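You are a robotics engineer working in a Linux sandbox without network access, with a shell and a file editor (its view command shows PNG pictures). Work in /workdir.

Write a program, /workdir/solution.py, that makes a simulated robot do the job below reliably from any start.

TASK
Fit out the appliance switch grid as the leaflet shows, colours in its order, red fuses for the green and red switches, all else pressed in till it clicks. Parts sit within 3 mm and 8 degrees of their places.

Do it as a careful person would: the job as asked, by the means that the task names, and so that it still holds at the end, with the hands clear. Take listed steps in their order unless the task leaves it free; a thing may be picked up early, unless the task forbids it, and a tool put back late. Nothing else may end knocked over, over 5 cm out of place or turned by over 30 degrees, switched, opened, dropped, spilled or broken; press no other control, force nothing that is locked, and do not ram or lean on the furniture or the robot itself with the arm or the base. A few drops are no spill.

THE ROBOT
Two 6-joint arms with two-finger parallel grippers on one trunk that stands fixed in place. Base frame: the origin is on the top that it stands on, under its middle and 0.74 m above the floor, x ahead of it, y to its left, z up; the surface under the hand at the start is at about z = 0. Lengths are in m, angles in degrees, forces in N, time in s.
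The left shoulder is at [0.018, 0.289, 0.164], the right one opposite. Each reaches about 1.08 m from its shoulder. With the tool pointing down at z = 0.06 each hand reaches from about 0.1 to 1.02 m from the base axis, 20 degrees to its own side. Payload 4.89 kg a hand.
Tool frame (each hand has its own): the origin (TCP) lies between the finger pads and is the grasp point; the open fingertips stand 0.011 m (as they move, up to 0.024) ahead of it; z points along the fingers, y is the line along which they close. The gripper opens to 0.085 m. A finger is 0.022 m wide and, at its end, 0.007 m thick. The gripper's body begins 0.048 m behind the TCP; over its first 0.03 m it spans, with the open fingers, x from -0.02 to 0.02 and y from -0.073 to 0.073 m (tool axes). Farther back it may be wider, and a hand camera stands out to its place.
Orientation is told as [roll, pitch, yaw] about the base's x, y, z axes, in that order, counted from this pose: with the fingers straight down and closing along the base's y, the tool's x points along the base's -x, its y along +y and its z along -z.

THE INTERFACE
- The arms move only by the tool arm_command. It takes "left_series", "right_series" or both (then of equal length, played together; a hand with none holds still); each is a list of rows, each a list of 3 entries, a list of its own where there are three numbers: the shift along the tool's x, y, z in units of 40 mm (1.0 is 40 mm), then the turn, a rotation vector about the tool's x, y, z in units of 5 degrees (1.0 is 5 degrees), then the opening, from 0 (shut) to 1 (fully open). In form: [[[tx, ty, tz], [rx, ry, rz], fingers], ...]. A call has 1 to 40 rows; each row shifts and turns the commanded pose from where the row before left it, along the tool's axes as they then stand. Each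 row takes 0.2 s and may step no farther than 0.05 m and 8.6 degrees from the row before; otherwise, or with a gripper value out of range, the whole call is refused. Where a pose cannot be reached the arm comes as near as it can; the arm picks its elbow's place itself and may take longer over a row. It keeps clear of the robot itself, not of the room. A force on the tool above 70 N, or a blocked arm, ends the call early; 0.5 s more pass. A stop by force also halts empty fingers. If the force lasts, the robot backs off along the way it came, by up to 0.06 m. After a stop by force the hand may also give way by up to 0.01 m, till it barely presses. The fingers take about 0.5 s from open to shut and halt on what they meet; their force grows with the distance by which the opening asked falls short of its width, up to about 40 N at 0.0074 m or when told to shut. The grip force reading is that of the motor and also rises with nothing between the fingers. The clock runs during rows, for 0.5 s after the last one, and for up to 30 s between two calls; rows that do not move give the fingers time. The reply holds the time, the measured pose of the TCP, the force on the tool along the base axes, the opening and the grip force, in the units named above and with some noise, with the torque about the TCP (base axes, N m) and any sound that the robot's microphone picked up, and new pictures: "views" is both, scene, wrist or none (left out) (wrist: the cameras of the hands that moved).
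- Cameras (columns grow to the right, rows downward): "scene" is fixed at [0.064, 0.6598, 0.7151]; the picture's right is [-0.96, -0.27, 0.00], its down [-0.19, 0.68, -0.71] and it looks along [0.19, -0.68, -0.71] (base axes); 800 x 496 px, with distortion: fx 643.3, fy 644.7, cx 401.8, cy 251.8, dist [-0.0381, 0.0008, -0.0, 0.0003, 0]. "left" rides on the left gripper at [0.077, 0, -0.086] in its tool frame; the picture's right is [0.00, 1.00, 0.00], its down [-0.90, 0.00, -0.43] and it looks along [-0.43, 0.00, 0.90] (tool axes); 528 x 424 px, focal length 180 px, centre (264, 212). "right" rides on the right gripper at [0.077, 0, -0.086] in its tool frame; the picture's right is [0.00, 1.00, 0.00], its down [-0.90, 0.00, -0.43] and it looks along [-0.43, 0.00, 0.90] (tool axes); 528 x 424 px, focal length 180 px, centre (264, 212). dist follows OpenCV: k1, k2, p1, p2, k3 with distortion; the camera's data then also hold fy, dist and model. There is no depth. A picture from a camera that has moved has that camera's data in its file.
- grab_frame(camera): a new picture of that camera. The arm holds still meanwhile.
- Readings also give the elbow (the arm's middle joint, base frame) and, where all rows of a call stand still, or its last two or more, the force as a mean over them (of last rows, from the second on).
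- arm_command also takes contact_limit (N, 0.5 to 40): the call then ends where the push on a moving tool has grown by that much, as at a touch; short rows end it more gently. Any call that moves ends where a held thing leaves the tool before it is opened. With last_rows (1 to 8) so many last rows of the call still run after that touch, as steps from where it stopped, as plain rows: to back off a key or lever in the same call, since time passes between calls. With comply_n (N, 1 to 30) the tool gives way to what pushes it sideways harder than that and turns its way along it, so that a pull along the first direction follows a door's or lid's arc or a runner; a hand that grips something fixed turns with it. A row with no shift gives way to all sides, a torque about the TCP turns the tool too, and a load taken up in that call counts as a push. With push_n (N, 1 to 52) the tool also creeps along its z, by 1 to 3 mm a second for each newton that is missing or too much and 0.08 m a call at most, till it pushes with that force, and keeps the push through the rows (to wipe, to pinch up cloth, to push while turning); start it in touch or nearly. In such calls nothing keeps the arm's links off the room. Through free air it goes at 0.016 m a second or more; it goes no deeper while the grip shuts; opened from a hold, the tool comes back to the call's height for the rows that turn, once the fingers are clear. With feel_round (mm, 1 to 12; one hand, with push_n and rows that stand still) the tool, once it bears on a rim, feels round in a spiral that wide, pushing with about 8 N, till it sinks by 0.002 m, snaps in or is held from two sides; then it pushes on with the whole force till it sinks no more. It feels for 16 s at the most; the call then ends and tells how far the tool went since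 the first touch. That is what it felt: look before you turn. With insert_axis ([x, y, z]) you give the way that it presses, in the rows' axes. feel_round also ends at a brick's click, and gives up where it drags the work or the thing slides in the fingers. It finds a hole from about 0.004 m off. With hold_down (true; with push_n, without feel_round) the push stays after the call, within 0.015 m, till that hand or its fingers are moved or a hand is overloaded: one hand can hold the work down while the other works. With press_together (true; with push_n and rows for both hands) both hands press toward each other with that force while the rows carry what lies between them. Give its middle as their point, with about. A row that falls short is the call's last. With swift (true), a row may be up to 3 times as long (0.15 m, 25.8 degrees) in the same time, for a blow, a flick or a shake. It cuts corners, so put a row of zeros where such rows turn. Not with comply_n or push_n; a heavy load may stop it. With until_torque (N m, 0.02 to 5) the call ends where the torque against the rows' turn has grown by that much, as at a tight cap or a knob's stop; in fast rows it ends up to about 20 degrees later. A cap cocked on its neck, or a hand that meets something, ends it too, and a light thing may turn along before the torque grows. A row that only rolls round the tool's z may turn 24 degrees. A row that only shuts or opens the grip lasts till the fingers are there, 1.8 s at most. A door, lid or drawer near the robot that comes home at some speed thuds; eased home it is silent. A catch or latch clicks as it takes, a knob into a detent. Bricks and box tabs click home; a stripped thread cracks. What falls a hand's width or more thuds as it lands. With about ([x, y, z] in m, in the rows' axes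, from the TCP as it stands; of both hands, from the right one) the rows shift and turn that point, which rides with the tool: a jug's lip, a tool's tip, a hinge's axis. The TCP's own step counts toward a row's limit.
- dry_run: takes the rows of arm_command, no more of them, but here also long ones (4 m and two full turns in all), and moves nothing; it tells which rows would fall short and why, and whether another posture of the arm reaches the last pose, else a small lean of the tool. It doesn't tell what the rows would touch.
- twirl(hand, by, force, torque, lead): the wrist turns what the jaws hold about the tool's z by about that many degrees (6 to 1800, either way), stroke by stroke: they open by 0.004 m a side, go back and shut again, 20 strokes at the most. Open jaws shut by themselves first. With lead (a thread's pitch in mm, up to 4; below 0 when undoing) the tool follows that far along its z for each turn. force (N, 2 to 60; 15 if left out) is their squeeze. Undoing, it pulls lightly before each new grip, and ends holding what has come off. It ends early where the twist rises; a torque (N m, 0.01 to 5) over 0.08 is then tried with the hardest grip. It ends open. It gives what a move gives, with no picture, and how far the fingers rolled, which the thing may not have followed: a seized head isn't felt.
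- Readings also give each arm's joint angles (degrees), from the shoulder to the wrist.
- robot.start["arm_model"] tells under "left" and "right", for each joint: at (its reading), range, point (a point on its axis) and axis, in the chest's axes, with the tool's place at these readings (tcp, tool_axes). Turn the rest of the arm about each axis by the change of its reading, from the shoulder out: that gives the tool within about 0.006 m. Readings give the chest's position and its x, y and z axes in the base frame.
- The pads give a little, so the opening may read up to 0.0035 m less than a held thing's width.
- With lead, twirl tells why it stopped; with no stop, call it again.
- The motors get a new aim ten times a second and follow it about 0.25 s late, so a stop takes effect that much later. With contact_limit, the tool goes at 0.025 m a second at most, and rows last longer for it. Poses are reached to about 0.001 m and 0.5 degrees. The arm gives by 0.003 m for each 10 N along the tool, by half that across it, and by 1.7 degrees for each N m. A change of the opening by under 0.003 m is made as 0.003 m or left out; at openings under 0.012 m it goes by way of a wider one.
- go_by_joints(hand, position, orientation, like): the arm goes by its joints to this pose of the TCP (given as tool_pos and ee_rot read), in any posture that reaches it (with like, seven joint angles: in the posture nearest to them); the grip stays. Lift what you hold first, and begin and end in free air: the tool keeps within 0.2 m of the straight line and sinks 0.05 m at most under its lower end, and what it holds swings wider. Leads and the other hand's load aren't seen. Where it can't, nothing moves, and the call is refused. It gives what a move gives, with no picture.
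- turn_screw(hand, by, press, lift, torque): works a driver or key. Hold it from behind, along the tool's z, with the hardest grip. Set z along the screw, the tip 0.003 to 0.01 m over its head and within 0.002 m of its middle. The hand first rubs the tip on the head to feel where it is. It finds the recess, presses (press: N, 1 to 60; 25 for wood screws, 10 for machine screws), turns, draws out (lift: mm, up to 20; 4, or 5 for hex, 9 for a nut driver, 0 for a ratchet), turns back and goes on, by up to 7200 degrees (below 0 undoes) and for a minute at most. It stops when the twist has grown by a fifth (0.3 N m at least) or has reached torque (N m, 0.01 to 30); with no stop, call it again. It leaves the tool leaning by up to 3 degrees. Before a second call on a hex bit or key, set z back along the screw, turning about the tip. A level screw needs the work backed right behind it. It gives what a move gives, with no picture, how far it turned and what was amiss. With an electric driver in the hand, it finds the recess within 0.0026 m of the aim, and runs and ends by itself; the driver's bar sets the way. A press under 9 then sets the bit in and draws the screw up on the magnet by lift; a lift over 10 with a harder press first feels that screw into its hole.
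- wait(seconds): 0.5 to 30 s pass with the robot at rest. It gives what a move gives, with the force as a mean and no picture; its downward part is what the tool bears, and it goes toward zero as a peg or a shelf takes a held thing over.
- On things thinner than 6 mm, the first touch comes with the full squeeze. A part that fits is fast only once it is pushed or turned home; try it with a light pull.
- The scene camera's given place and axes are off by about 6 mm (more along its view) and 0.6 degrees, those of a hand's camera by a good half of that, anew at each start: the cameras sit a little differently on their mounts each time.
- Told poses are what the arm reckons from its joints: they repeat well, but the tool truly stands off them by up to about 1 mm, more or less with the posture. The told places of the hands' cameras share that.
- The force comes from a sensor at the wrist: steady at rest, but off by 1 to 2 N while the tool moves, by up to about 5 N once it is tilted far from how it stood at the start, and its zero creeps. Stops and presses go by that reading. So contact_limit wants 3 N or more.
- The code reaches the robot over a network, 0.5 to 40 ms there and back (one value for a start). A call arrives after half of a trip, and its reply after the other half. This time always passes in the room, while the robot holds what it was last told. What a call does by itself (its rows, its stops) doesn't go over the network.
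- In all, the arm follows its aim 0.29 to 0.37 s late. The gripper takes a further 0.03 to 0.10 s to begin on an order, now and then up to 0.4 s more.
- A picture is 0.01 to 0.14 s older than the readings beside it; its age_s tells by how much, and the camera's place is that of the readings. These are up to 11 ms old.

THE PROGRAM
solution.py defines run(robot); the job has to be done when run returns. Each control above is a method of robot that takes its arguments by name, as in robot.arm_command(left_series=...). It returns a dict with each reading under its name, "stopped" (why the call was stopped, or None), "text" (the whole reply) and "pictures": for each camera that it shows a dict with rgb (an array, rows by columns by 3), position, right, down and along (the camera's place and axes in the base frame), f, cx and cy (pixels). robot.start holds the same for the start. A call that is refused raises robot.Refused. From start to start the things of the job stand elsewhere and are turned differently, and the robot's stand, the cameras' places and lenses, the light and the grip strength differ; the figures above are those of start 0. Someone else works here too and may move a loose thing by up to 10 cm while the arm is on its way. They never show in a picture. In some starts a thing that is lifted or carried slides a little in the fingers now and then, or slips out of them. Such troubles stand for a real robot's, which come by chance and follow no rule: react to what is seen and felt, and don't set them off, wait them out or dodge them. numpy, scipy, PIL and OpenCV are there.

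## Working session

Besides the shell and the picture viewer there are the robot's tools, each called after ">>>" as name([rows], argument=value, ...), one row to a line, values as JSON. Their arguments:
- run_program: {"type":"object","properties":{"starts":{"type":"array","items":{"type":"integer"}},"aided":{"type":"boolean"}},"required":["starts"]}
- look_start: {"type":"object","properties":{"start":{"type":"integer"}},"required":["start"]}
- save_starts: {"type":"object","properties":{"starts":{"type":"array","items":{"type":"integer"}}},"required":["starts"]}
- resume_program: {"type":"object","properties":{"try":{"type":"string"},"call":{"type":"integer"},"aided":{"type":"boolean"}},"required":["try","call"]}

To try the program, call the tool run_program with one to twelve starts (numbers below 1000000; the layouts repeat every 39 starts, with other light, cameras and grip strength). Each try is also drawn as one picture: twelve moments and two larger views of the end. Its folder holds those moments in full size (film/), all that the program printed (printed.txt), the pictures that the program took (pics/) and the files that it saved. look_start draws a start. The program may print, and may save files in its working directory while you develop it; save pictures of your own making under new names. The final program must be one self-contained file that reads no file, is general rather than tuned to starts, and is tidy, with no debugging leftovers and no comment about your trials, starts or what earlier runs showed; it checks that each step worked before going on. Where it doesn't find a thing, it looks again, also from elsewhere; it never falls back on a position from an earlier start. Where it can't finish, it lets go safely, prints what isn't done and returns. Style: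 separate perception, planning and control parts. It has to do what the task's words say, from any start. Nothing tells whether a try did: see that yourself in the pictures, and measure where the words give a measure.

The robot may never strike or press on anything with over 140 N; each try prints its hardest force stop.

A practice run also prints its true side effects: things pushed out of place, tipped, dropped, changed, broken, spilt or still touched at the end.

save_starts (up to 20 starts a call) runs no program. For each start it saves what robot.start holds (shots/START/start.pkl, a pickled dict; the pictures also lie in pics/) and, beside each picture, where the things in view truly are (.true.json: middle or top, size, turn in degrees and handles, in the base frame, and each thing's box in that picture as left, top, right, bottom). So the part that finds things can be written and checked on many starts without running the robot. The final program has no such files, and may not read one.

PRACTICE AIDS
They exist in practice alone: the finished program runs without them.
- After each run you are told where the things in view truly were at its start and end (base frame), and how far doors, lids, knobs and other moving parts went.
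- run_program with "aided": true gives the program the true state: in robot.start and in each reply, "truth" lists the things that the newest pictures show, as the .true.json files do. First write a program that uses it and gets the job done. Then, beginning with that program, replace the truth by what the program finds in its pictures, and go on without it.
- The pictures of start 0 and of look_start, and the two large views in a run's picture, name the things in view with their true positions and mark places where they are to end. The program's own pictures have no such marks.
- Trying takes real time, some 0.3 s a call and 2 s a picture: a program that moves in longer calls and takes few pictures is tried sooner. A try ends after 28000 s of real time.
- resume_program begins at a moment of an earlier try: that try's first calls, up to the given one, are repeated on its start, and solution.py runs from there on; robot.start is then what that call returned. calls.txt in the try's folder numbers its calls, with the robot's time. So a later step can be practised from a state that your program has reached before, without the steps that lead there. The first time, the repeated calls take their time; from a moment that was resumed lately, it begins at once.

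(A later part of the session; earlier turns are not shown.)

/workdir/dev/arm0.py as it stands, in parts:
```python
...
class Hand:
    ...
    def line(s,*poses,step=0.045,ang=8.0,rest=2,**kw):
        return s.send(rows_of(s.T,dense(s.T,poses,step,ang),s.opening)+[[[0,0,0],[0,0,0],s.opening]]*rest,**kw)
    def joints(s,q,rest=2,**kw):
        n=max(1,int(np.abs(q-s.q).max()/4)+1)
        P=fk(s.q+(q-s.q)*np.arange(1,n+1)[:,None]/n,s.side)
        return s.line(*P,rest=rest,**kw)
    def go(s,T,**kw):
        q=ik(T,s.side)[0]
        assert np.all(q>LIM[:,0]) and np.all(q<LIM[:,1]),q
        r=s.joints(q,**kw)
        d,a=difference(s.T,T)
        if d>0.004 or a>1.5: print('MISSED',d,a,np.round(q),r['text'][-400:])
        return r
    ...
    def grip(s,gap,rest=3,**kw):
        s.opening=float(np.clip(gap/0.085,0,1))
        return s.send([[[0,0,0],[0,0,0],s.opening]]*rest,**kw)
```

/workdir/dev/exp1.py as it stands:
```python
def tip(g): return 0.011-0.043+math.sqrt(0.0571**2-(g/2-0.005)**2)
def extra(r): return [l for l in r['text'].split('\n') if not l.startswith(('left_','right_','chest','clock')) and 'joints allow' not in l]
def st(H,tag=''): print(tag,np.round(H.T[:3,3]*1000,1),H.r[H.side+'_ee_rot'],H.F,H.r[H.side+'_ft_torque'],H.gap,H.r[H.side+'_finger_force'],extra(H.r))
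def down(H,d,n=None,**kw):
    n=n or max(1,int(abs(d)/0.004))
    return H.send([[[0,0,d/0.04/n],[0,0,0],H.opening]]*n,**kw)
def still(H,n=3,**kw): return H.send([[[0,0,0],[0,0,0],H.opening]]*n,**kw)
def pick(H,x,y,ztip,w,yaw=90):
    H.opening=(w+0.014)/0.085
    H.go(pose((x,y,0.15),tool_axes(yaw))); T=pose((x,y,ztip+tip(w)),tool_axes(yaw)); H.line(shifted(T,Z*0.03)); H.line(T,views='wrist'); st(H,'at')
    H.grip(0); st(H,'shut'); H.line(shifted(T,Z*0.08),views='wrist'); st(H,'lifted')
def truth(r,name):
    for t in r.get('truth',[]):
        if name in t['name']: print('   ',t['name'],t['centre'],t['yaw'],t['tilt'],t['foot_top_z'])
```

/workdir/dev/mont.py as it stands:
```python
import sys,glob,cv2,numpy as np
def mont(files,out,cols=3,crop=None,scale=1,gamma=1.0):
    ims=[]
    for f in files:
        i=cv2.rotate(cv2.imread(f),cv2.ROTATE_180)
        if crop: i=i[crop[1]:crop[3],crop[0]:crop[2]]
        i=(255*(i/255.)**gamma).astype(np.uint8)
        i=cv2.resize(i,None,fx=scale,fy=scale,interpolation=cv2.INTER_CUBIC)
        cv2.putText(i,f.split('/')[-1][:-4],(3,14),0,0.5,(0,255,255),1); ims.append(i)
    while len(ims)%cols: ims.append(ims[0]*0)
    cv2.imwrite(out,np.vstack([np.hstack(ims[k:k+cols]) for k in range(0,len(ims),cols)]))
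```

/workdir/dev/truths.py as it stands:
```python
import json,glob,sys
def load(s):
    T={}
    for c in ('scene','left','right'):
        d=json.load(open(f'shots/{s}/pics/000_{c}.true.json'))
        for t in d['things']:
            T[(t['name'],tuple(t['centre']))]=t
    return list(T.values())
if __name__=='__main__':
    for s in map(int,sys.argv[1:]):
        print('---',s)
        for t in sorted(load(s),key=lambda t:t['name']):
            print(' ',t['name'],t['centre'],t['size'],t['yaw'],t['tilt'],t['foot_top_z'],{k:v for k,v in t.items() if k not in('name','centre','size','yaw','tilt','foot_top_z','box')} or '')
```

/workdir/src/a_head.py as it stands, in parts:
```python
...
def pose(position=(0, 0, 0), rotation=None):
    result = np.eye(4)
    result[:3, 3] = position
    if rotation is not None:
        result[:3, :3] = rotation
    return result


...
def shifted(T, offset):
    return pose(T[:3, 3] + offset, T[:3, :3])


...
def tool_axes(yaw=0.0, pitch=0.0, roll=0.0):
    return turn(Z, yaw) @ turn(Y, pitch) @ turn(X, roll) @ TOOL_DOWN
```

View /workdir/start0/pics/000_scene.png

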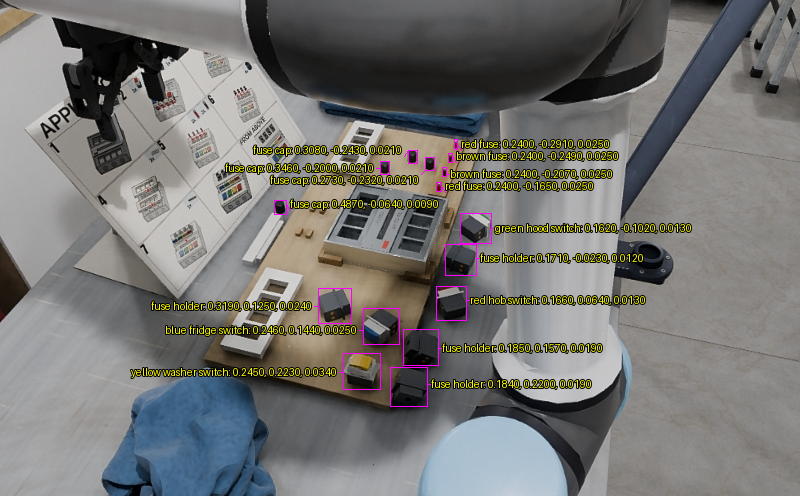

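```bash
cd /workdir; for r in 004* 005* 009* 010*; do :; done; for r in runs/004* runs/005* runs/009* runs/010*; do echo $r; ls $r/pics | grep png | tr '\n' ' '; echo; done; cat shots/14/pics/000_scene.true.json | head -c 3000; python3 dev/truths.py 14
```

```text
runs/004_start0
000_left.png 000_right.png 000_scene.png 002_left.png 003_left.png 004_left.png 006_left.png 007_left.png 008_left.png 009_left.png 011_left.png 012_left.png 013_left.png 016_left.png 017_left.png 018_left.png 019_left.png 021_left.png 022_left.png 025_right.png 026_right.png 027_right.png 
runs/005_start1
000_left.png 000_right.png 000_scene.png 005_left.png 006_left.png 007_left.png 008_left.png 010_left.png 011_left.png 012_left.png 013_left.png 015_left.png 019_left.png 020_left.png 021_left.png 022_left.png 024_left.png 025_left.png 026_left.png 027_left.png 029_left.png 030_left.png 031_left.png 033_left.png 038_right.png 040_right.png 043_right.png 045_right.png 047_left.png 048_right.png 049_left.png 051_right.png 052_left.png 053_right.png 
runs/009_start14
000_left.png 000_right.png 000_scene.png 004_left.png 005_left.png 007_left.png 010_left.png 011_left.png 015_left.png 016_left.png 018_left.png 023_left.png 026_left.png 030_left.png 034_left.png 039_left.png 043_left.png 046_left.png 050_left.png 054_left.png 060_right.png 061_right.png 063_right.png 066_right.png 067_right.png 070_right.png 071_right.png 073_right.png 076_right.png 080_right.png 084_right.png 089_right.png 092_right.png 096_right.png 099_right.png 102_right.png 105_right.png 109_right.png 112_right.png 116_right.png 120_right.png 123_right.png 127_right.png 130_right.png 133_right.png 137_right.png 140_right.png 
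runs/010_start14
000_left.png 000_right.png 000_scene.png 006_right.png 009_right.png 012_right.png 040_right.png 044_right.png 046_right.png 049_right.png 056_right.png 060_right.png 062_right.png 065_right.png 070_right.png 071_right.png 
{"time_s": 0.0, "things": [{"name": "brown fuse", "centre": [0.24, -0.199, 0.025], "size": [0.006, 0.006, 0.025], "yaw": -90.0, "tilt": 0, "foot_top_z": [0.012, 0.037], "box": [457, 210, 461, 217]}, {"name": "red fuse", "centre": [0.24, -0.241, 0.025], "size": [0.006, 0.006, 0.025], "yaw": -90.0, "tilt": 0, "foot_top_z": [0.012, 0.037], "box": [469, 194, 474, 201]}, {"name": "blue fridge switch", "centre": [0.245, 0.227, 0.034], "size": [0.026, 0.04, 0.044], "yaw": -90.0, "tilt": 0, "foot_top_z": [0.012, 0.056], "box": [297, 393, 326, 420]}, {"name": "fuse holder", "centre": [0.297, 0.146, 0.024], "size": [0.026, 0.04, 0.038], "yaw": 13.0, "tilt": 87, "foot_top_z": [0.011, 0.038], "box": [304, 336, 333, 363]}, {"name": "fuse cap", "centre": [0.458, 0.037, 0.021], "size": [0.016, 0.016, 0.018], "yaw": -4.0, "tilt": 0, "foot_top_z": [0.012, 0.03], "box": [281, 244, 291, 255]}, {"name": "green hood switch", "centre": [0.157, 0.124, 0.013], "size": [0.026, 0.04, 0.044], "yaw": 71.0, "tilt": 87, "foot_top_z": [-0.001, 0.027], "box": [377, 375, 407, 404]}, {"name": "fuse holder", "centre": [0.309, 0.206, 0.024], "size": [0.026, 0.04, 0.038], "yaw": 21.0, "tilt": 87, "foot_top_z": [0.011, 0.038], "box": [277, 361, 306, 388]}, {"name": "fuse cap", "centre": [0.203, 0.123, 0.021], "size": [0.016, 0.016, 0.018], "yaw": 89.0, "tilt": 0, "foot_top_z": [0.012, 0.03], "box": [366, 365, 376, 376]}, {"name": "yellow washer switch", "centre": [0.245, 0.273, 0.034], "size": [0.026, 0.04, 0.044], "yaw": -90.0, "tilt": 0, "foot_top_z": [0.012, 0.056], "box":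 [279, 416, 309, 444]}, {"name": "fuse holder", "centre": [0.18, 0.192, 0.019], "size": [0.026, 0.04, 0.038], "yaw": -115.0, "tilt": 55, "foot_top_z": [-0.002, 0.041], "box": [342, 399, 373, 428]}, {"name": "fuse cap", "centre": [0.286, -0.202, 0.021], "size": [0.016, 0.016, 0.018], "yaw": 92.0, "tilt": 0, "foot_top_z": [0.012, 0.03], "box": [435, 196, 444, 207]}, {"name": "red hob switch", "centre": [0.245, 0.181, 0.034], "size": [0.026, 0.04, 0.044], "yaw": -90.0, "tilt": 0, "foot_top_z": [0.012, 0.056], "box": [315, 370, 343, 397]}, {"name": "fuse holder", "centre": [0.344, 0.275, 0.024], "size": [0.026, 0.04, 0.038], "yaw": -69.0, "tilt": 87, "foot_top_z": [0.011, 0.038], "box": [234, 381, 262, 410]}, {"name": "fuse cap", "centre": [0.272, -0.244, 0.021], "size": [0.016, 0.016, 0.018], "yaw": 71.0, "tilt": 0, "foot_top_z": [0.012, 0.03], "box": [453, 183, 463, 195]}, {"name": "cover plate", "centre": [0.41, 0.21, 0.024], "size": [0.146, 0.058, 0.01], "yaw": -90.0, "tilt": 0, "foot_top_z": [0.019, 0.029], "box": [202, 298, 284, 387]}, {"name": "cover plate", "centre": [0.41, -0.19, 0.024], "size": [0.146, 0.058, 0.01], "yaw": -90.0, "tilt": 0, "foot_top_z": [0.019, 0.029], "box": [346, 135, 417, 209]}]}--- 14
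  blue fridge switch [0.245, 0.227, 0.034] [0.026, 0.04, 0.044] -90.0 0 [0.012, 0.056] 
  brown fuse [0.24, -0.199, 0.025] [0.006, 0.006, 0.025] -90.0 0 [0.012, 0.037] 
  cover plate [0.41, 0.21, 0.024] [0.146, 0.058, 0.01] -90.0 0 [0.019, 0.029] 
  cover plate [0.41, -0.19, 0.024] [0.146, 0.058, 0.01] -90.0 0 [0.019, 0.029] 
  fuse cap [0.458, 0.037, 0.021] [0.016, 0.016, 0.018] -4.0 0 [0.012, 0.03] 
  fuse cap [0.203, 0.123, 0.021] [0.016, 0.016, 0.018] 89.0 0 [0.012, 0.03] 
  fuse cap [0.286, -0.202, 0.021] [0.016, 0.016, 0.018] 92.0 0 [0.012, 0.03] 
  fuse cap [0.272, -0.244, 0.021] [0.016, 0.016, 0.018] 71.0 0 [0.012, 0.03] 
  fuse holder [0.297, 0.146, 0.024] [0.026, 0.04, 0.038] 13.0 87 [0.011, 0.038] 
  fuse holder [0.309, 0.206, 0.024] [0.026, 0.04, 0.038] 21.0 87 [0.011, 0.038] 
  fuse holder [0.18, 0.192, 0.019] [0.026, 0.04, 0.038] -115.0 55 [-0.002, 0.041] 
  fuse holder [0.344, 0.275, 0.024] [0.026, 0.04, 0.038] -69.0 87 [0.011, 0.038] 
  green hood switch [0.157, 0.124, 0.013] [0.026, 0.04, 0.044] 71.0 87 [-0.001, 0.027] 
  red fuse [0.24, -0.241, 0.025] [0.006, 0.006, 0.025] -90.0 0 [0.012, 0.037] 
  red hob switch [0.245, 0.181, 0.034] [0.026, 0.04, 0.044] -90.0 0 [0.012, 0.056] 
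  yellow washer switch [0.245, 0.273, 0.034] [0.026, 0.04, 0.044] -90.0 0 [0.012, 0.056] 
```

```bash
cd /workdir; python3 -c "
import sys; sys.path.insert(0,'dev')
from mont import *
fs=sorted(glob.glob('runs/009*/pics/*_left.png'))[1:]
mont(fs[:9],'view/a.png',3)
mont(fs[9:18],'view/b.png',3)
fs=sorted(glob.glob('runs/009*/pics/*_right.png'))[1:]
mont(fs[:9],'view/c.png',3)
mont(fs[9:18],'view/d.png',3)
"
```

```text
(no output)
```

View /workdir/view/a.png

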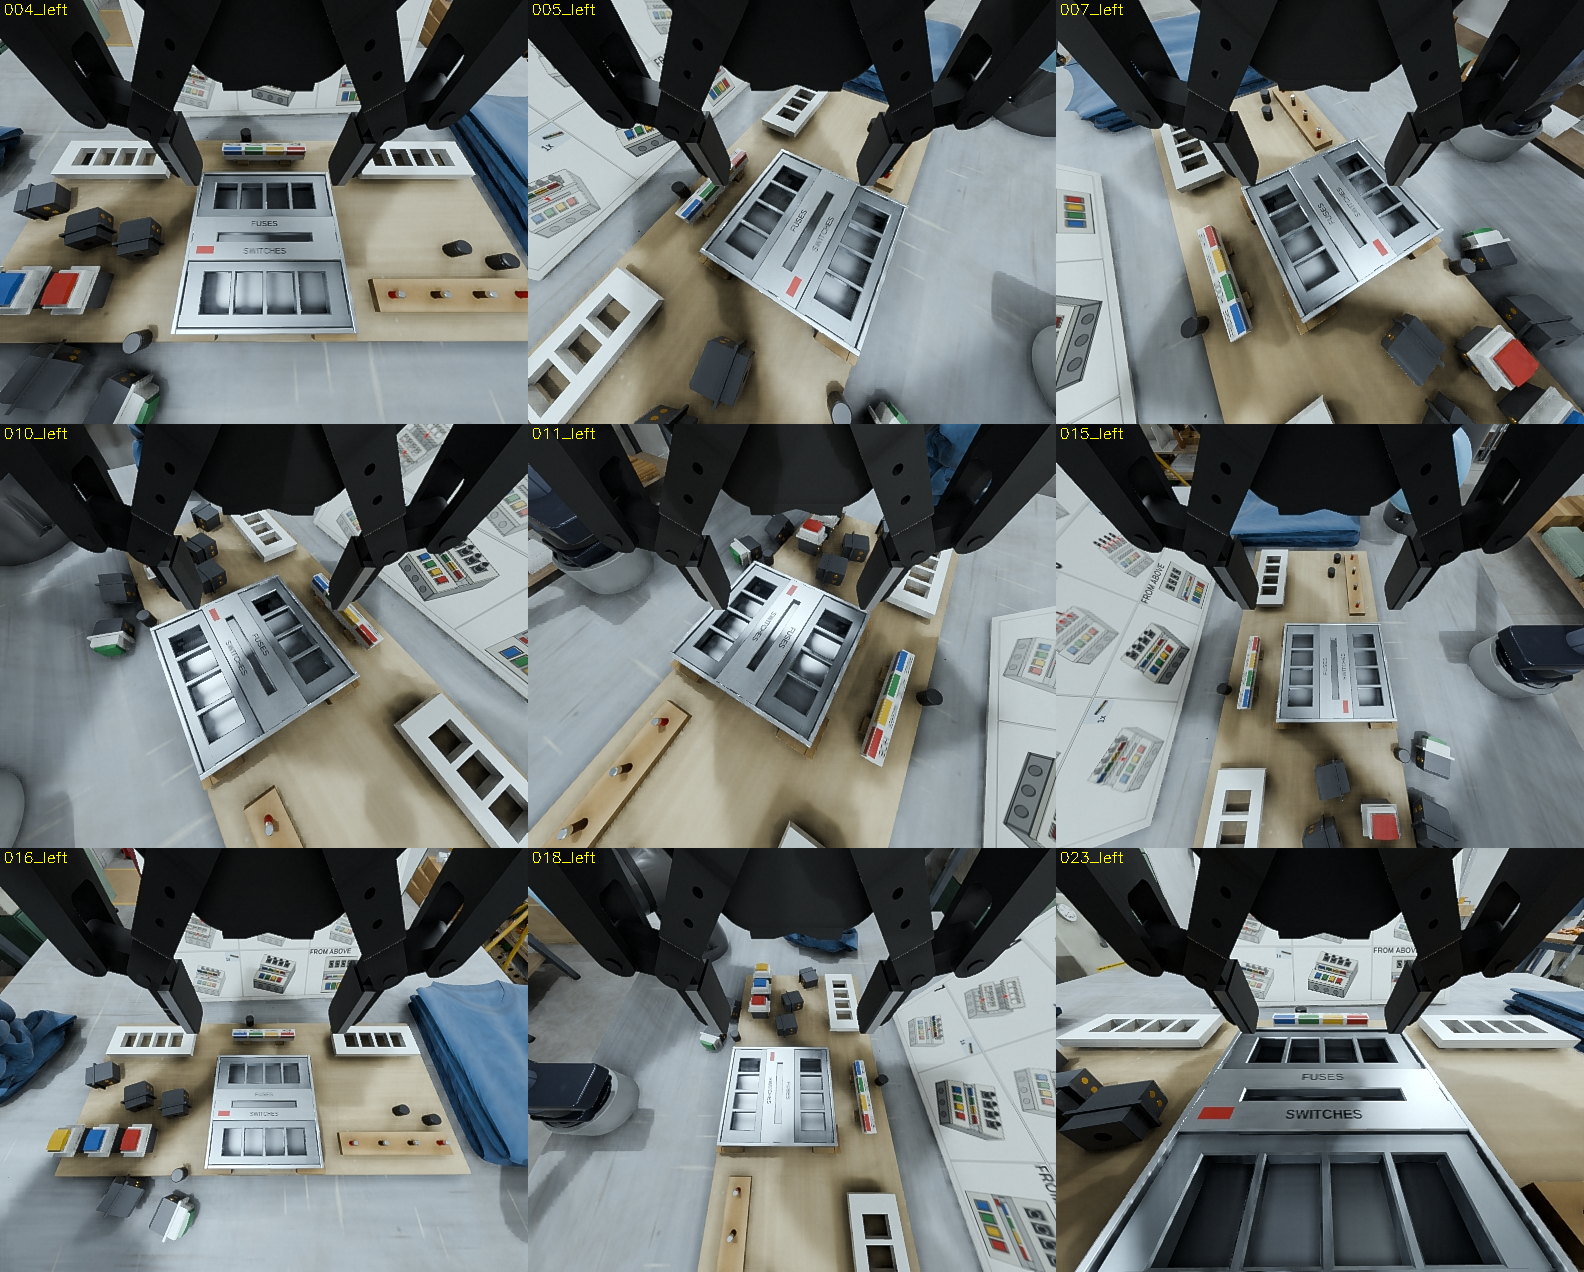

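View /workdir/view/b.png

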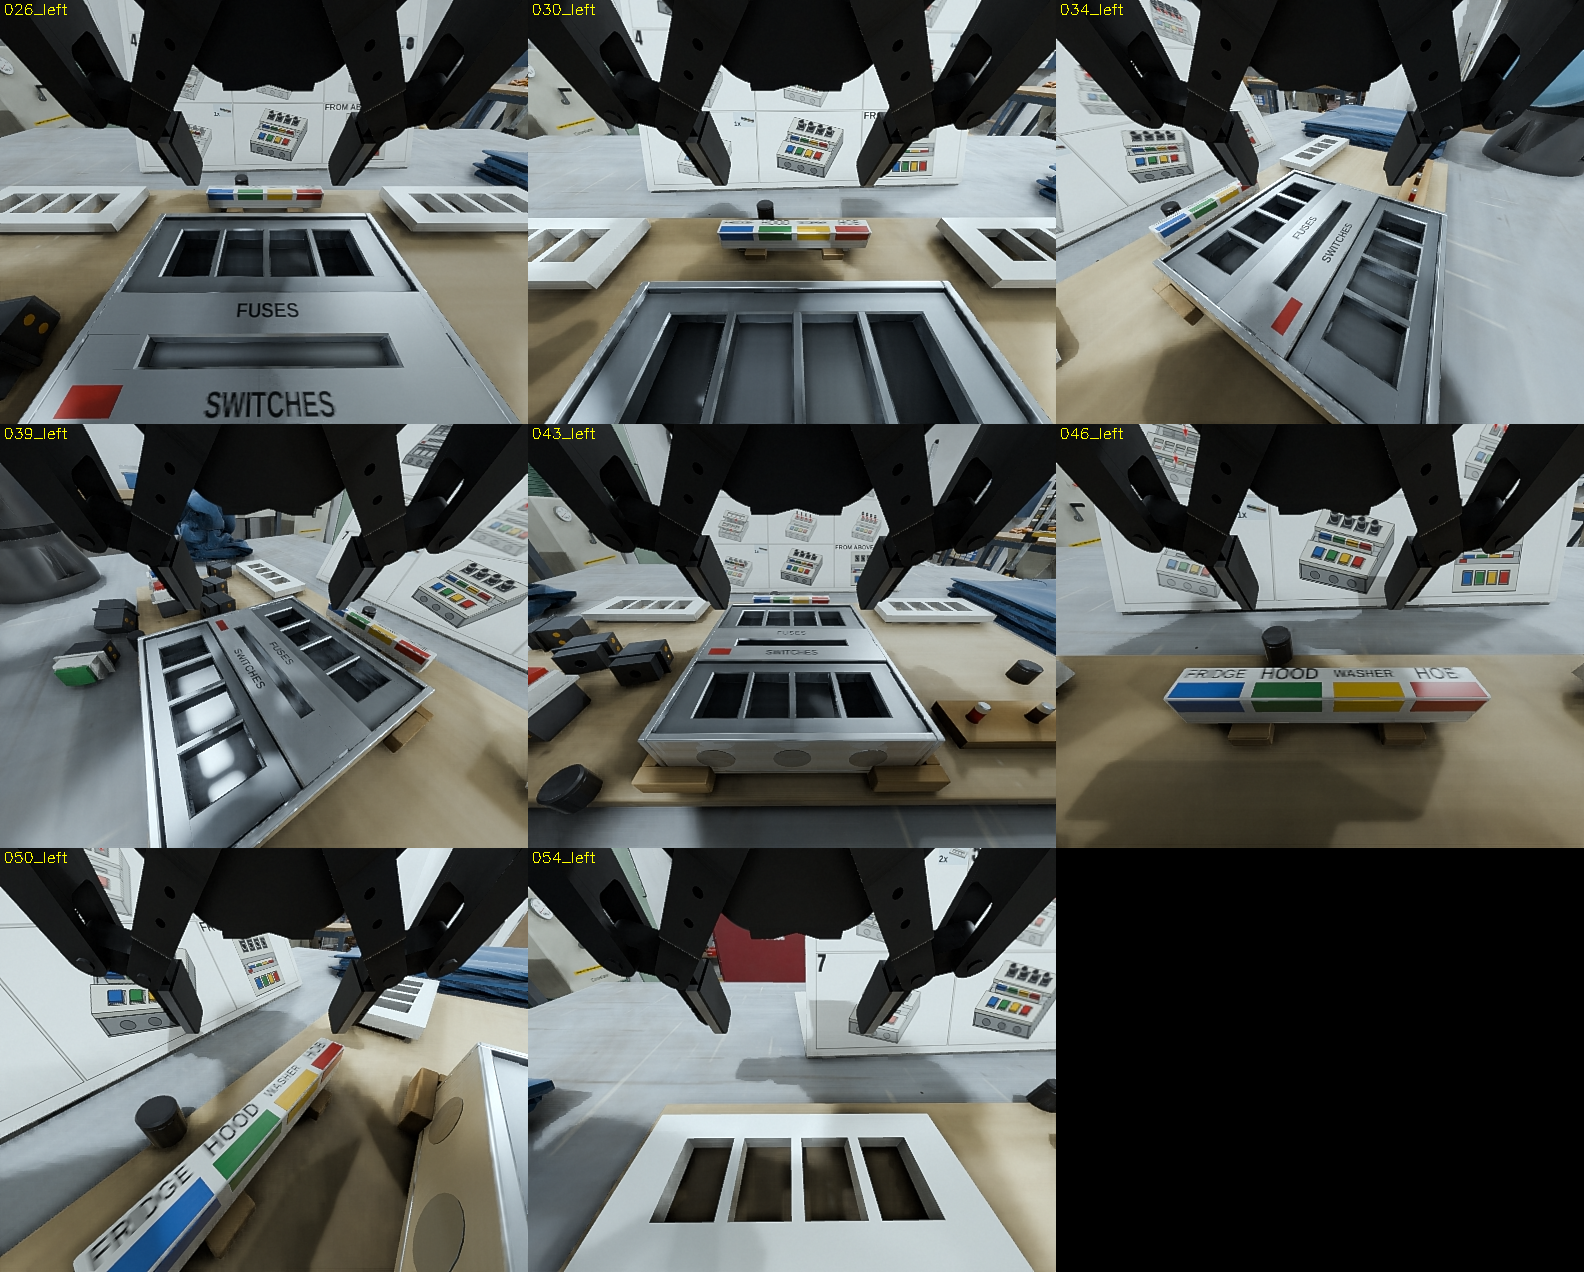

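View /workdir/view/d.png

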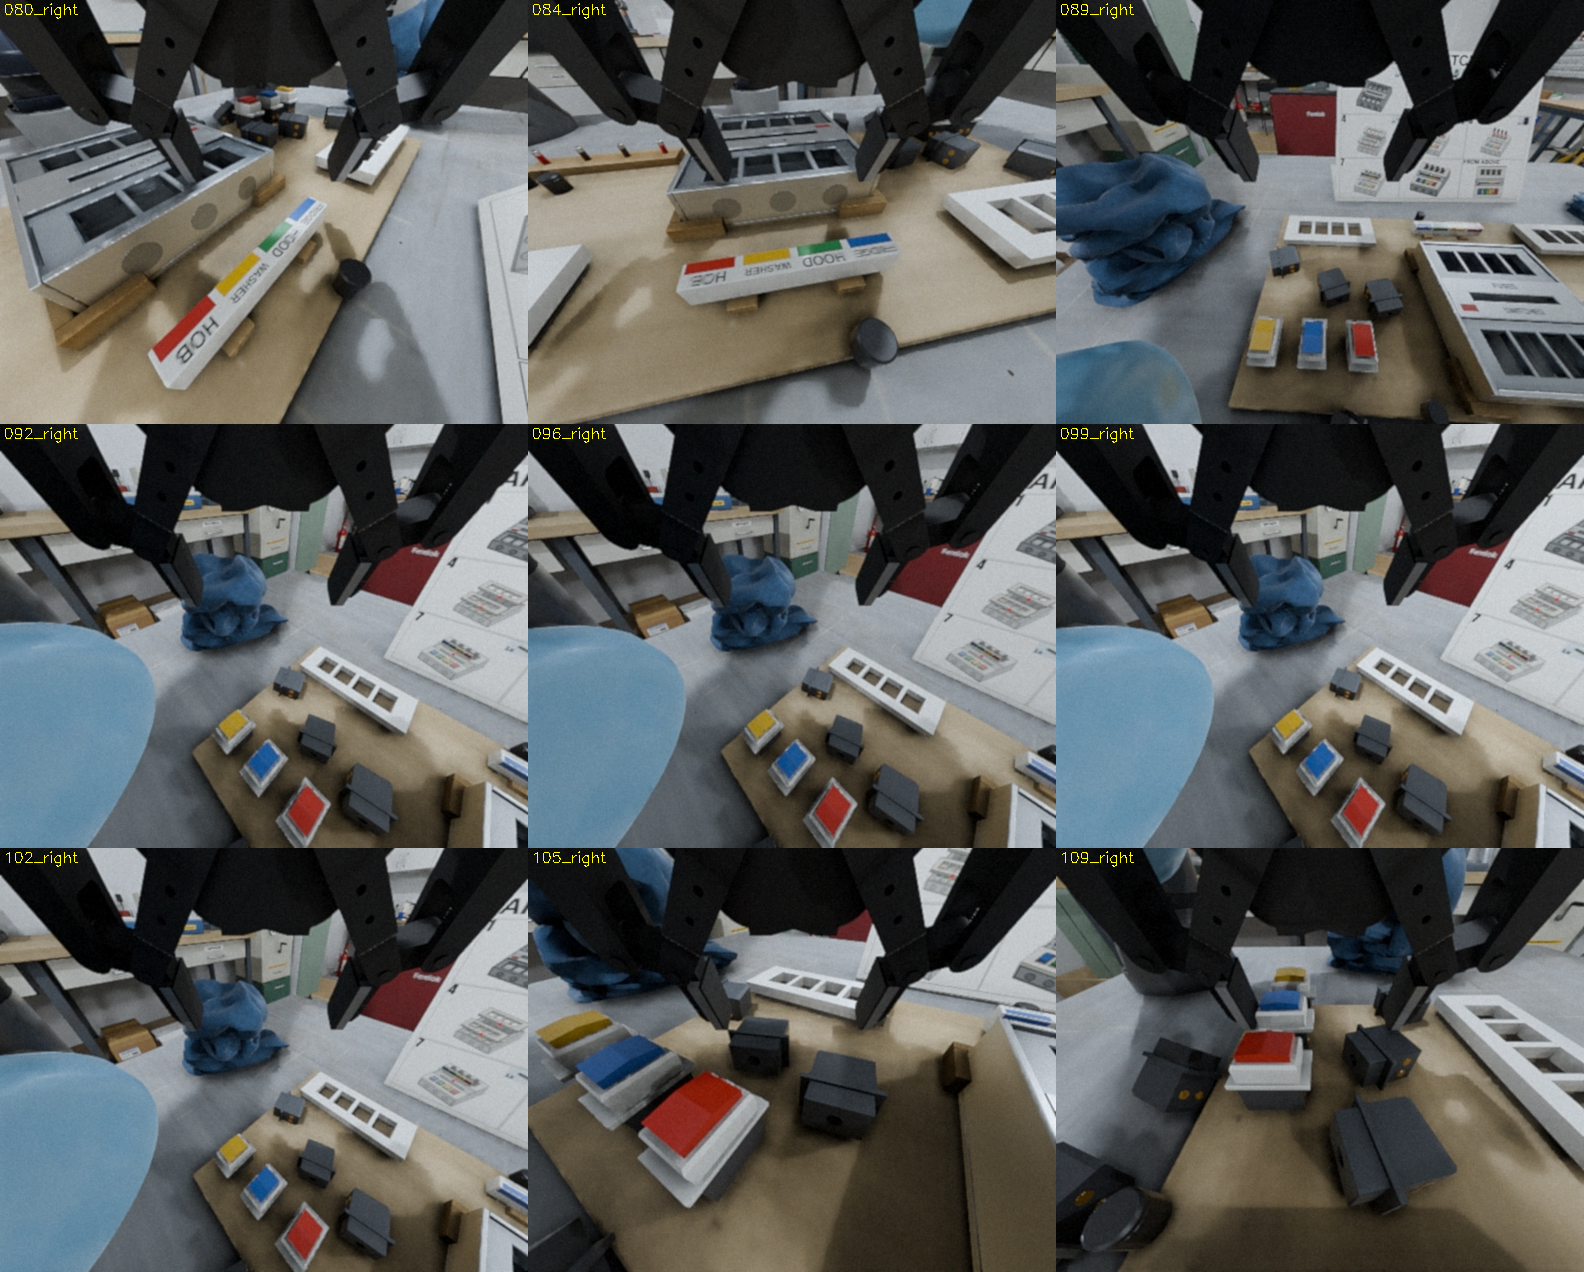

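```bash
cd /workdir; python3 dev/truths.py 4; cat > dev/e11.py <<'EOF'
def run(robot):
    L=Hand(robot,'left'); R=Hand(robot,'right')
    L.joints(np.array([45,-40,90,50,90,0.]))
    R.go(pose((0.35,-0.05,0.3),tool_axes(90)))
    bx,by=0.29,0.01
    for k,(y,ys) in enumerate(((0.227,0.024),(0.273,-0.004))):
        pick(R,0.325,y,0.039,0.030)
        z0=0.039+tip(0.03)-0.012
        R.go(pose((bx+0.048,ys,z0+0.07),tool_axes(90))); R.line(pose((bx+0.048,ys,z0+0.054),tool_axes(90)),views='wrist'); st(R,'hover')
        down(R,0.035,contact_limit=8); st(R,'touch')
        still(R,10,push_n=45); st(R,'push')
        R.grip(0.037); st(R,'open'); r=R.line(shifted(R.T,Z*0.05),views='wrist'); truth(r,'holder')
    # plate
    R.go(pose((0.41,-0.19,0.15),tool_axes(90)))
    pick(R,0.41,-0.19,0.0215,0.058)
    z0=0.0215+tip(0.058)-0.019
    R.line(pose((0.41,-0.19,0.13),tool_axes(90)))
    R.go(pose((bx+0.048,by,0.13),tool_axes(90))); R.line(pose((bx+0.048,by,z0+0.067),tool_axes(90)),views='wrist'); st(R,'hover')
    for i in range(14):
        down(R,0.002); st(R,'d')
        if abs(R.F[2])>45: break
    R.grip(0.068); st(R,'open'); r=R.line(shifted(R.T,Z*0.05),views='wrist'); truth(r,'plate')
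    # fuse
    for k,(y,ys) in enumerate(((by-0.125,0.024),(by-0.167,-0.004))):
        R.go(pose((0.24,y,0.15),tool_axes(90)))
        pick(R,0.24,y,0.029,0.0063)
        z0=0.029+tip(0.0063)-0.012
        R.line(pose((0.24,y,0.14),tool_axes(90)))
        R.go(pose((bx+0.048+k*0.0015,ys,0.14),tool_axes(90))); R.line(pose((bx+0.048+k*0.0015,ys,z0+0.066),tool_axes(90)),views='wrist'); st(R,'hover')
        for i in range(10):
            down(R,0.002); st(R,'d')
            if abs(R.F[2])>10: break
        R.grip(0.02); st(R,'open'); r=R.line(shifted(R.T,Z*0.05),views='wrist'); truth(r,'fuse')
    for k,(x,y,ys) in enumerate(((0.318,-0.188,0.024),(0.351,-0.219,-0.004))):
        R.go(pose((x,y,0.15),tool_axes(90)))
        pick(R,x,y,0.019,0.016)
        z0=0.019+tip(0.016)-0.012
        R.line(pose((x,y,0.14),tool_axes(90)))
        R.go(pose((bx+0.048,ys+k*0.001,0.14),tool_axes(90))); R.line(pose((bx+0.048,ys+k*0.001,z0+0.076),tool_axes(90)),views='wrist'); st(R,'hover')
        for i in range(18):
            down(R,0.002); st(R,'d')
            if abs(R.F[2])>45: break
        R.grip(0.03); st(R,'open'); r=R.line(shifted(R.T,Z*0.05),views='wrist'); truth(r,'cap')
    R.grip(0.085)
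    R.go(pose((0.33,0.01,0.11),tool_axes(0)),views='wrist')
    R.go(pose((0.36,0.01,0.10),tool_axes(60)),views='wrist')
EOF
cat src/a_head.py dev/arm0.py dev/exp1.py dev/e11.py > solution.py
```

```text
--- 4
  blue fridge switch [0.245, 0.227, 0.034] [0.026, 0.04, 0.044] -90.0 0 [0.012, 0.056] 
  brown fuse [0.24, -0.157, 0.025] [0.006, 0.006, 0.025] -90.0 0 [0.012, 0.037] 
  brown fuse [0.24, -0.199, 0.025] [0.006, 0.006, 0.025] -90.0 0 [0.012, 0.037] 
  fuse cap [0.453, -0.082, 0.021] [0.016, 0.016, 0.018] 62.0 0 [0.012, 0.03] 
  fuse cap [0.175, -0.063, 0.009] [0.016, 0.016, 0.018] -46.0 0 [0.0, 0.018] 
  fuse cap [0.318, -0.188, 0.021] [0.016, 0.016, 0.018] 13.0 0 [0.012, 0.03] 
  fuse cap [0.351, -0.219, 0.021] [0.016, 0.016, 0.018] 37.0 0 [0.012, 0.03] 
  fuse holder [0.339, 0.174, 0.024] [0.026, 0.04, 0.038] 21.0 87 [0.011, 0.038] 
  fuse holder [0.169, 0.005, 0.012] [0.026, 0.04, 0.038] -54.0 87 [-0.001, 0.026] 
  fuse holder [0.325, 0.227, 0.031] [0.026, 0.04, 0.038] -90.0 0 [0.012, 0.05] 
  fuse holder [0.325, 0.273, 0.031] [0.026, 0.04, 0.038] -90.0 0 [0.012, 0.05] 
  green hood switch [0.17, 0.145, 0.013] [0.026, 0.04, 0.044] -20.0 87 [-0.001, 0.027] 
  red fuse [0.24, -0.115, 0.025] [0.006, 0.006, 0.025] -90.0 0 [0.012, 0.037] 
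  red fuse [0.24, -0.241, 0.025] [0.006, 0.006, 0.025] -90.0 0 [0.012, 0.037] 
  red hob switch [0.277, 0.172, 0.025] [0.026, 0.04, 0.044] 89.0 87 [0.011, 0.039] 
  yellow washer switch [0.244, 0.294, 0.025] [0.026, 0.04, 0.044] -30.0 87 [0.011, 0.039] 
```

>>> run_program(starts=[4], aided=true)

```text
start 4: the program ran to its end; ended at 219 s after 146 calls; force stops 0; side effects: none; picture: runs/011_start4/film.png
truly, at the start (base frame, m): brown fuse middle [0.24, -0.157, 0.025], turned -90.0 degrees; red fuse middle [0.24, -0.115, 0.025], turned -90.0 degrees; brown fuse middle [0.24, -0.199, 0.025], turned -90.0 degrees; red fuse middle [0.24, -0.241, 0.025], turned -90.0 degrees; blue fridge switch middle [0.245, 0.227, 0.034], turned -90.0 degrees; fuse holder middle [0.339, 0.174, 0.024], turned 21.0 degrees; fuse cap middle [0.453, -0.082, 0.021], turned 62.0 degrees; green hood switch middle [0.17, 0.145, 0.013], turned -20.0 degrees; fuse holder middle [0.169, 0.005, 0.012], turned -54.0 degrees; fuse cap middle [0.175, -0.063, 0.009], turned -46.0 degrees; yellow washer switch middle [0.244, 0.294, 0.025], turned -30.0 degrees; fuse holder middle [0.325, 0.227, 0.031], turned -90.0 degrees; fuse cap middle [0.318, -0.188, 0.021], turned 13.0 degrees; red hob switch middle [0.277, 0.172, 0.025], turned 89.0 degrees; fuse holder middle [0.325, 0.273, 0.031], turned -90.0 degrees; fuse cap middle [0.351, -0.219, 0.021], turned 37.0 degrees
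truly, at the end (base frame, m): brown fuse middle [0.24, -0.199, 0.025], turned -90.0 degrees; red fuse middle [0.24, -0.241, 0.025], turned -90.0 degrees; blue fridge switch middle [0.245, 0.227, 0.034], turned -90.0 degrees; fuse holder middle [0.339, 0.174, 0.024], turned 21.0 degrees; fuse cap middle [0.453, -0.082, 0.021], turned 62.0 degrees; green hood switch middle [0.17, 0.145, 0.013], turned -20.0 degrees; fuse holder middle [0.169, 0.005, 0.012], turned -54.0 degrees; fuse cap middle [0.175, -0.063, 0.009], turned -46.0 degrees; yellow washer switch middle [0.245, 0.294, 0.025], turned -30.0 degrees; fuse holder middle [0.339, 0.025, 0.043], turned -90.0 degrees; fuse cap middle [0.339, 0.025, 0.071], turned 12.0 degrees; red hob switch middle [0.277, 0.173, 0.025], turned 89.0 degrees; fuse holder middle [0.339, -0.003, 0.043], turned -90.0 degrees; fuse cap middle [0.339, -0.003, 0.071], turned 40.0 degrees; cover plate middle [0.41, 0.21, 0.024], turned -90.0 degrees; cover plate middle [0.339, 0.011, 0.057], turned -90.0 degrees
.0 0 [0.0, 0.018]
    fuse cap [0.339, 0.025, 0.071] 12.0 0 [0.062, 0.08]
    fuse cap [0.351, -0.219, 0.021] 36.0 0 [0.012, 0.03]
at [ 350.6 -219.2   43.6] [0.2, 0.3, 89.9] [-0.1  0.8 -0.5] [-0.12, -0.02, 0.0] 0.0304 0.0 []
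shut [ 350.5 -219.2   43.7] [-0.3, 0.1, 89.9] [0.2 0.2 0. ] [-0.03, 0.03, -0.01] 0.0156 48.8 []
lifted [ 351.8 -218.8  124.3] [0.2, 0.3, 90.4] [ 0.3  0.3 -0.7] [-0.05, 0.03, -0.02] 0.0156 48.9 []
hover [338.8  -2.8 108.3] [0.0, 0.1, 89.9] [-0.3 -0.1 -0.3] [0.0, -0.04, 0.0] 0.0156 48.9 []
d [338.8  -2.9 106.4] [0.0, 0.1, 89.9] [-0.5 -0.6  0.5] [0.07, -0.08, 0.01] 0.0156 49.1 []
d [338.9  -2.7 104.2] [0.0, 0.1, 89.9] [-0.8  0.4  0. ] [-0.07, -0.12, 0.01] 0.0156 48.3 []
d [339.1  -3.  102. ] [0.0, 0.1, 89.9] [-0.3 -0.7  0.2] [0.09, -0.05, 0.0] 0.0156 49.2 []
d [338.8  -2.8 100.2] [0.0, 0.1, 89.9] [0.1 0.2 0.2] [-0.04, 0.02, 0.0] 0.0156 48.8 []
d [338.9  -3.1  98.1] [0.0, 0.1, 89.9] [-0.7  0.7 -0.3] [-0.12, -0.1, 0.0] 0.0156 49.2 []
d [338.9  -3.   95.9] [0.0, 0.1, 89.9] [-0.3  0.7  0. ] [-0.13, -0.04, 0.01] 0.0156 49.0 []
d [338.9  -3.2  94.2] [0.0, 0.2, 89.9] [-1.1 -0.5  0. ] [-0.05, -0.13, 0.0] 0.0156 49.2 []
d [339.   -3.1  93.4] [0.0, 0.2, 89.9] [-1.3 -0.6  3.9] [-0.08, -0.1, 0.01] 0.0156 48.6 []
d [339.2  -3.1  93.3] [0.0, 0.2, 89.9] [-1.7 -1.2  7.9] [-0.12, -0.02, 0.01] 0.0156 48.8 []
d [339.3  -3.   93. ] [0.0, 0.2, 89.9] [-3.  -1.9 12.4] [-0.17, -0.01, 0.01] 0.0156 48.6 []
d [339.2  -2.9  92.8] [0.0, 0.2, 89.9] [-4.  -3.1 17.6] [-0.17, 0.03, 0.0] 0.0156 49.0 []
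d [339.   -3.   92.8] [-0.2, 0.1, 89.9] [-2.4 -2.6 20.2] [-0.15, -0.02, 0.01] 0.0156 49.3 []
d [338.9  -2.7  91.9] [0.0, 0.2, 89.8] [-5.9 -3.1 23.6] [-0.28, 0.14, -0.06] 0.0156 48.6 ['heard: snap']
d [339.   -2.5  91.7] [-0.1, 0.1, 89.8] [-5.9 -3.8 27.6] [-0.28, 0.13, -0.08] 0.0156 48.9 []
d [339.   -2.1  90.1] [-0.1, 0.1, 89.7] [-6.7 -4.1 29.8] [-0.26, 0.03, -0.11] 0.0156 49.0 []
d [338.8  -2.1  88.8] [-0.2, -0.1, 89.7] [-5.7 -1.9 30.1] [-0.11, 0.03, -0.11] 0.0156 48.6 []
d [338.9  -2.2  86.8] [-0.2, -0.1, 89.7] [-5.6 -2.3 29.8] [-0.08, 0.09, -0.13] 0.0156 48.6 []
d [339.1  -1.9  86.3] [-0.1, -0.2, 89.7] [-6.3 -3.4 32.9] [-0.04, 0.15, -0.12] 0.0156 48.5 []
open [339.1  -1.9  86.3] [-0.1, -0.3, 89.6] [-0.6  0.1  0.2] [-0.02, -0.08, 0.0] 0.0304 0.1 []
    fuse cap [0.453, -0.082, 0.021] 62.0 0 [0.012, 0.03]
    fuse cap [0.175, -0.063, 0.009] -46.0 0 [0.0, 0.018]
    fuse cap [0.339, 0.025, 0.071] 12.0 0 [0.062, 0.08]
    fuse cap [0.339, -0.003, 0.071] 40.0 0 [0.062, 0.08]
```

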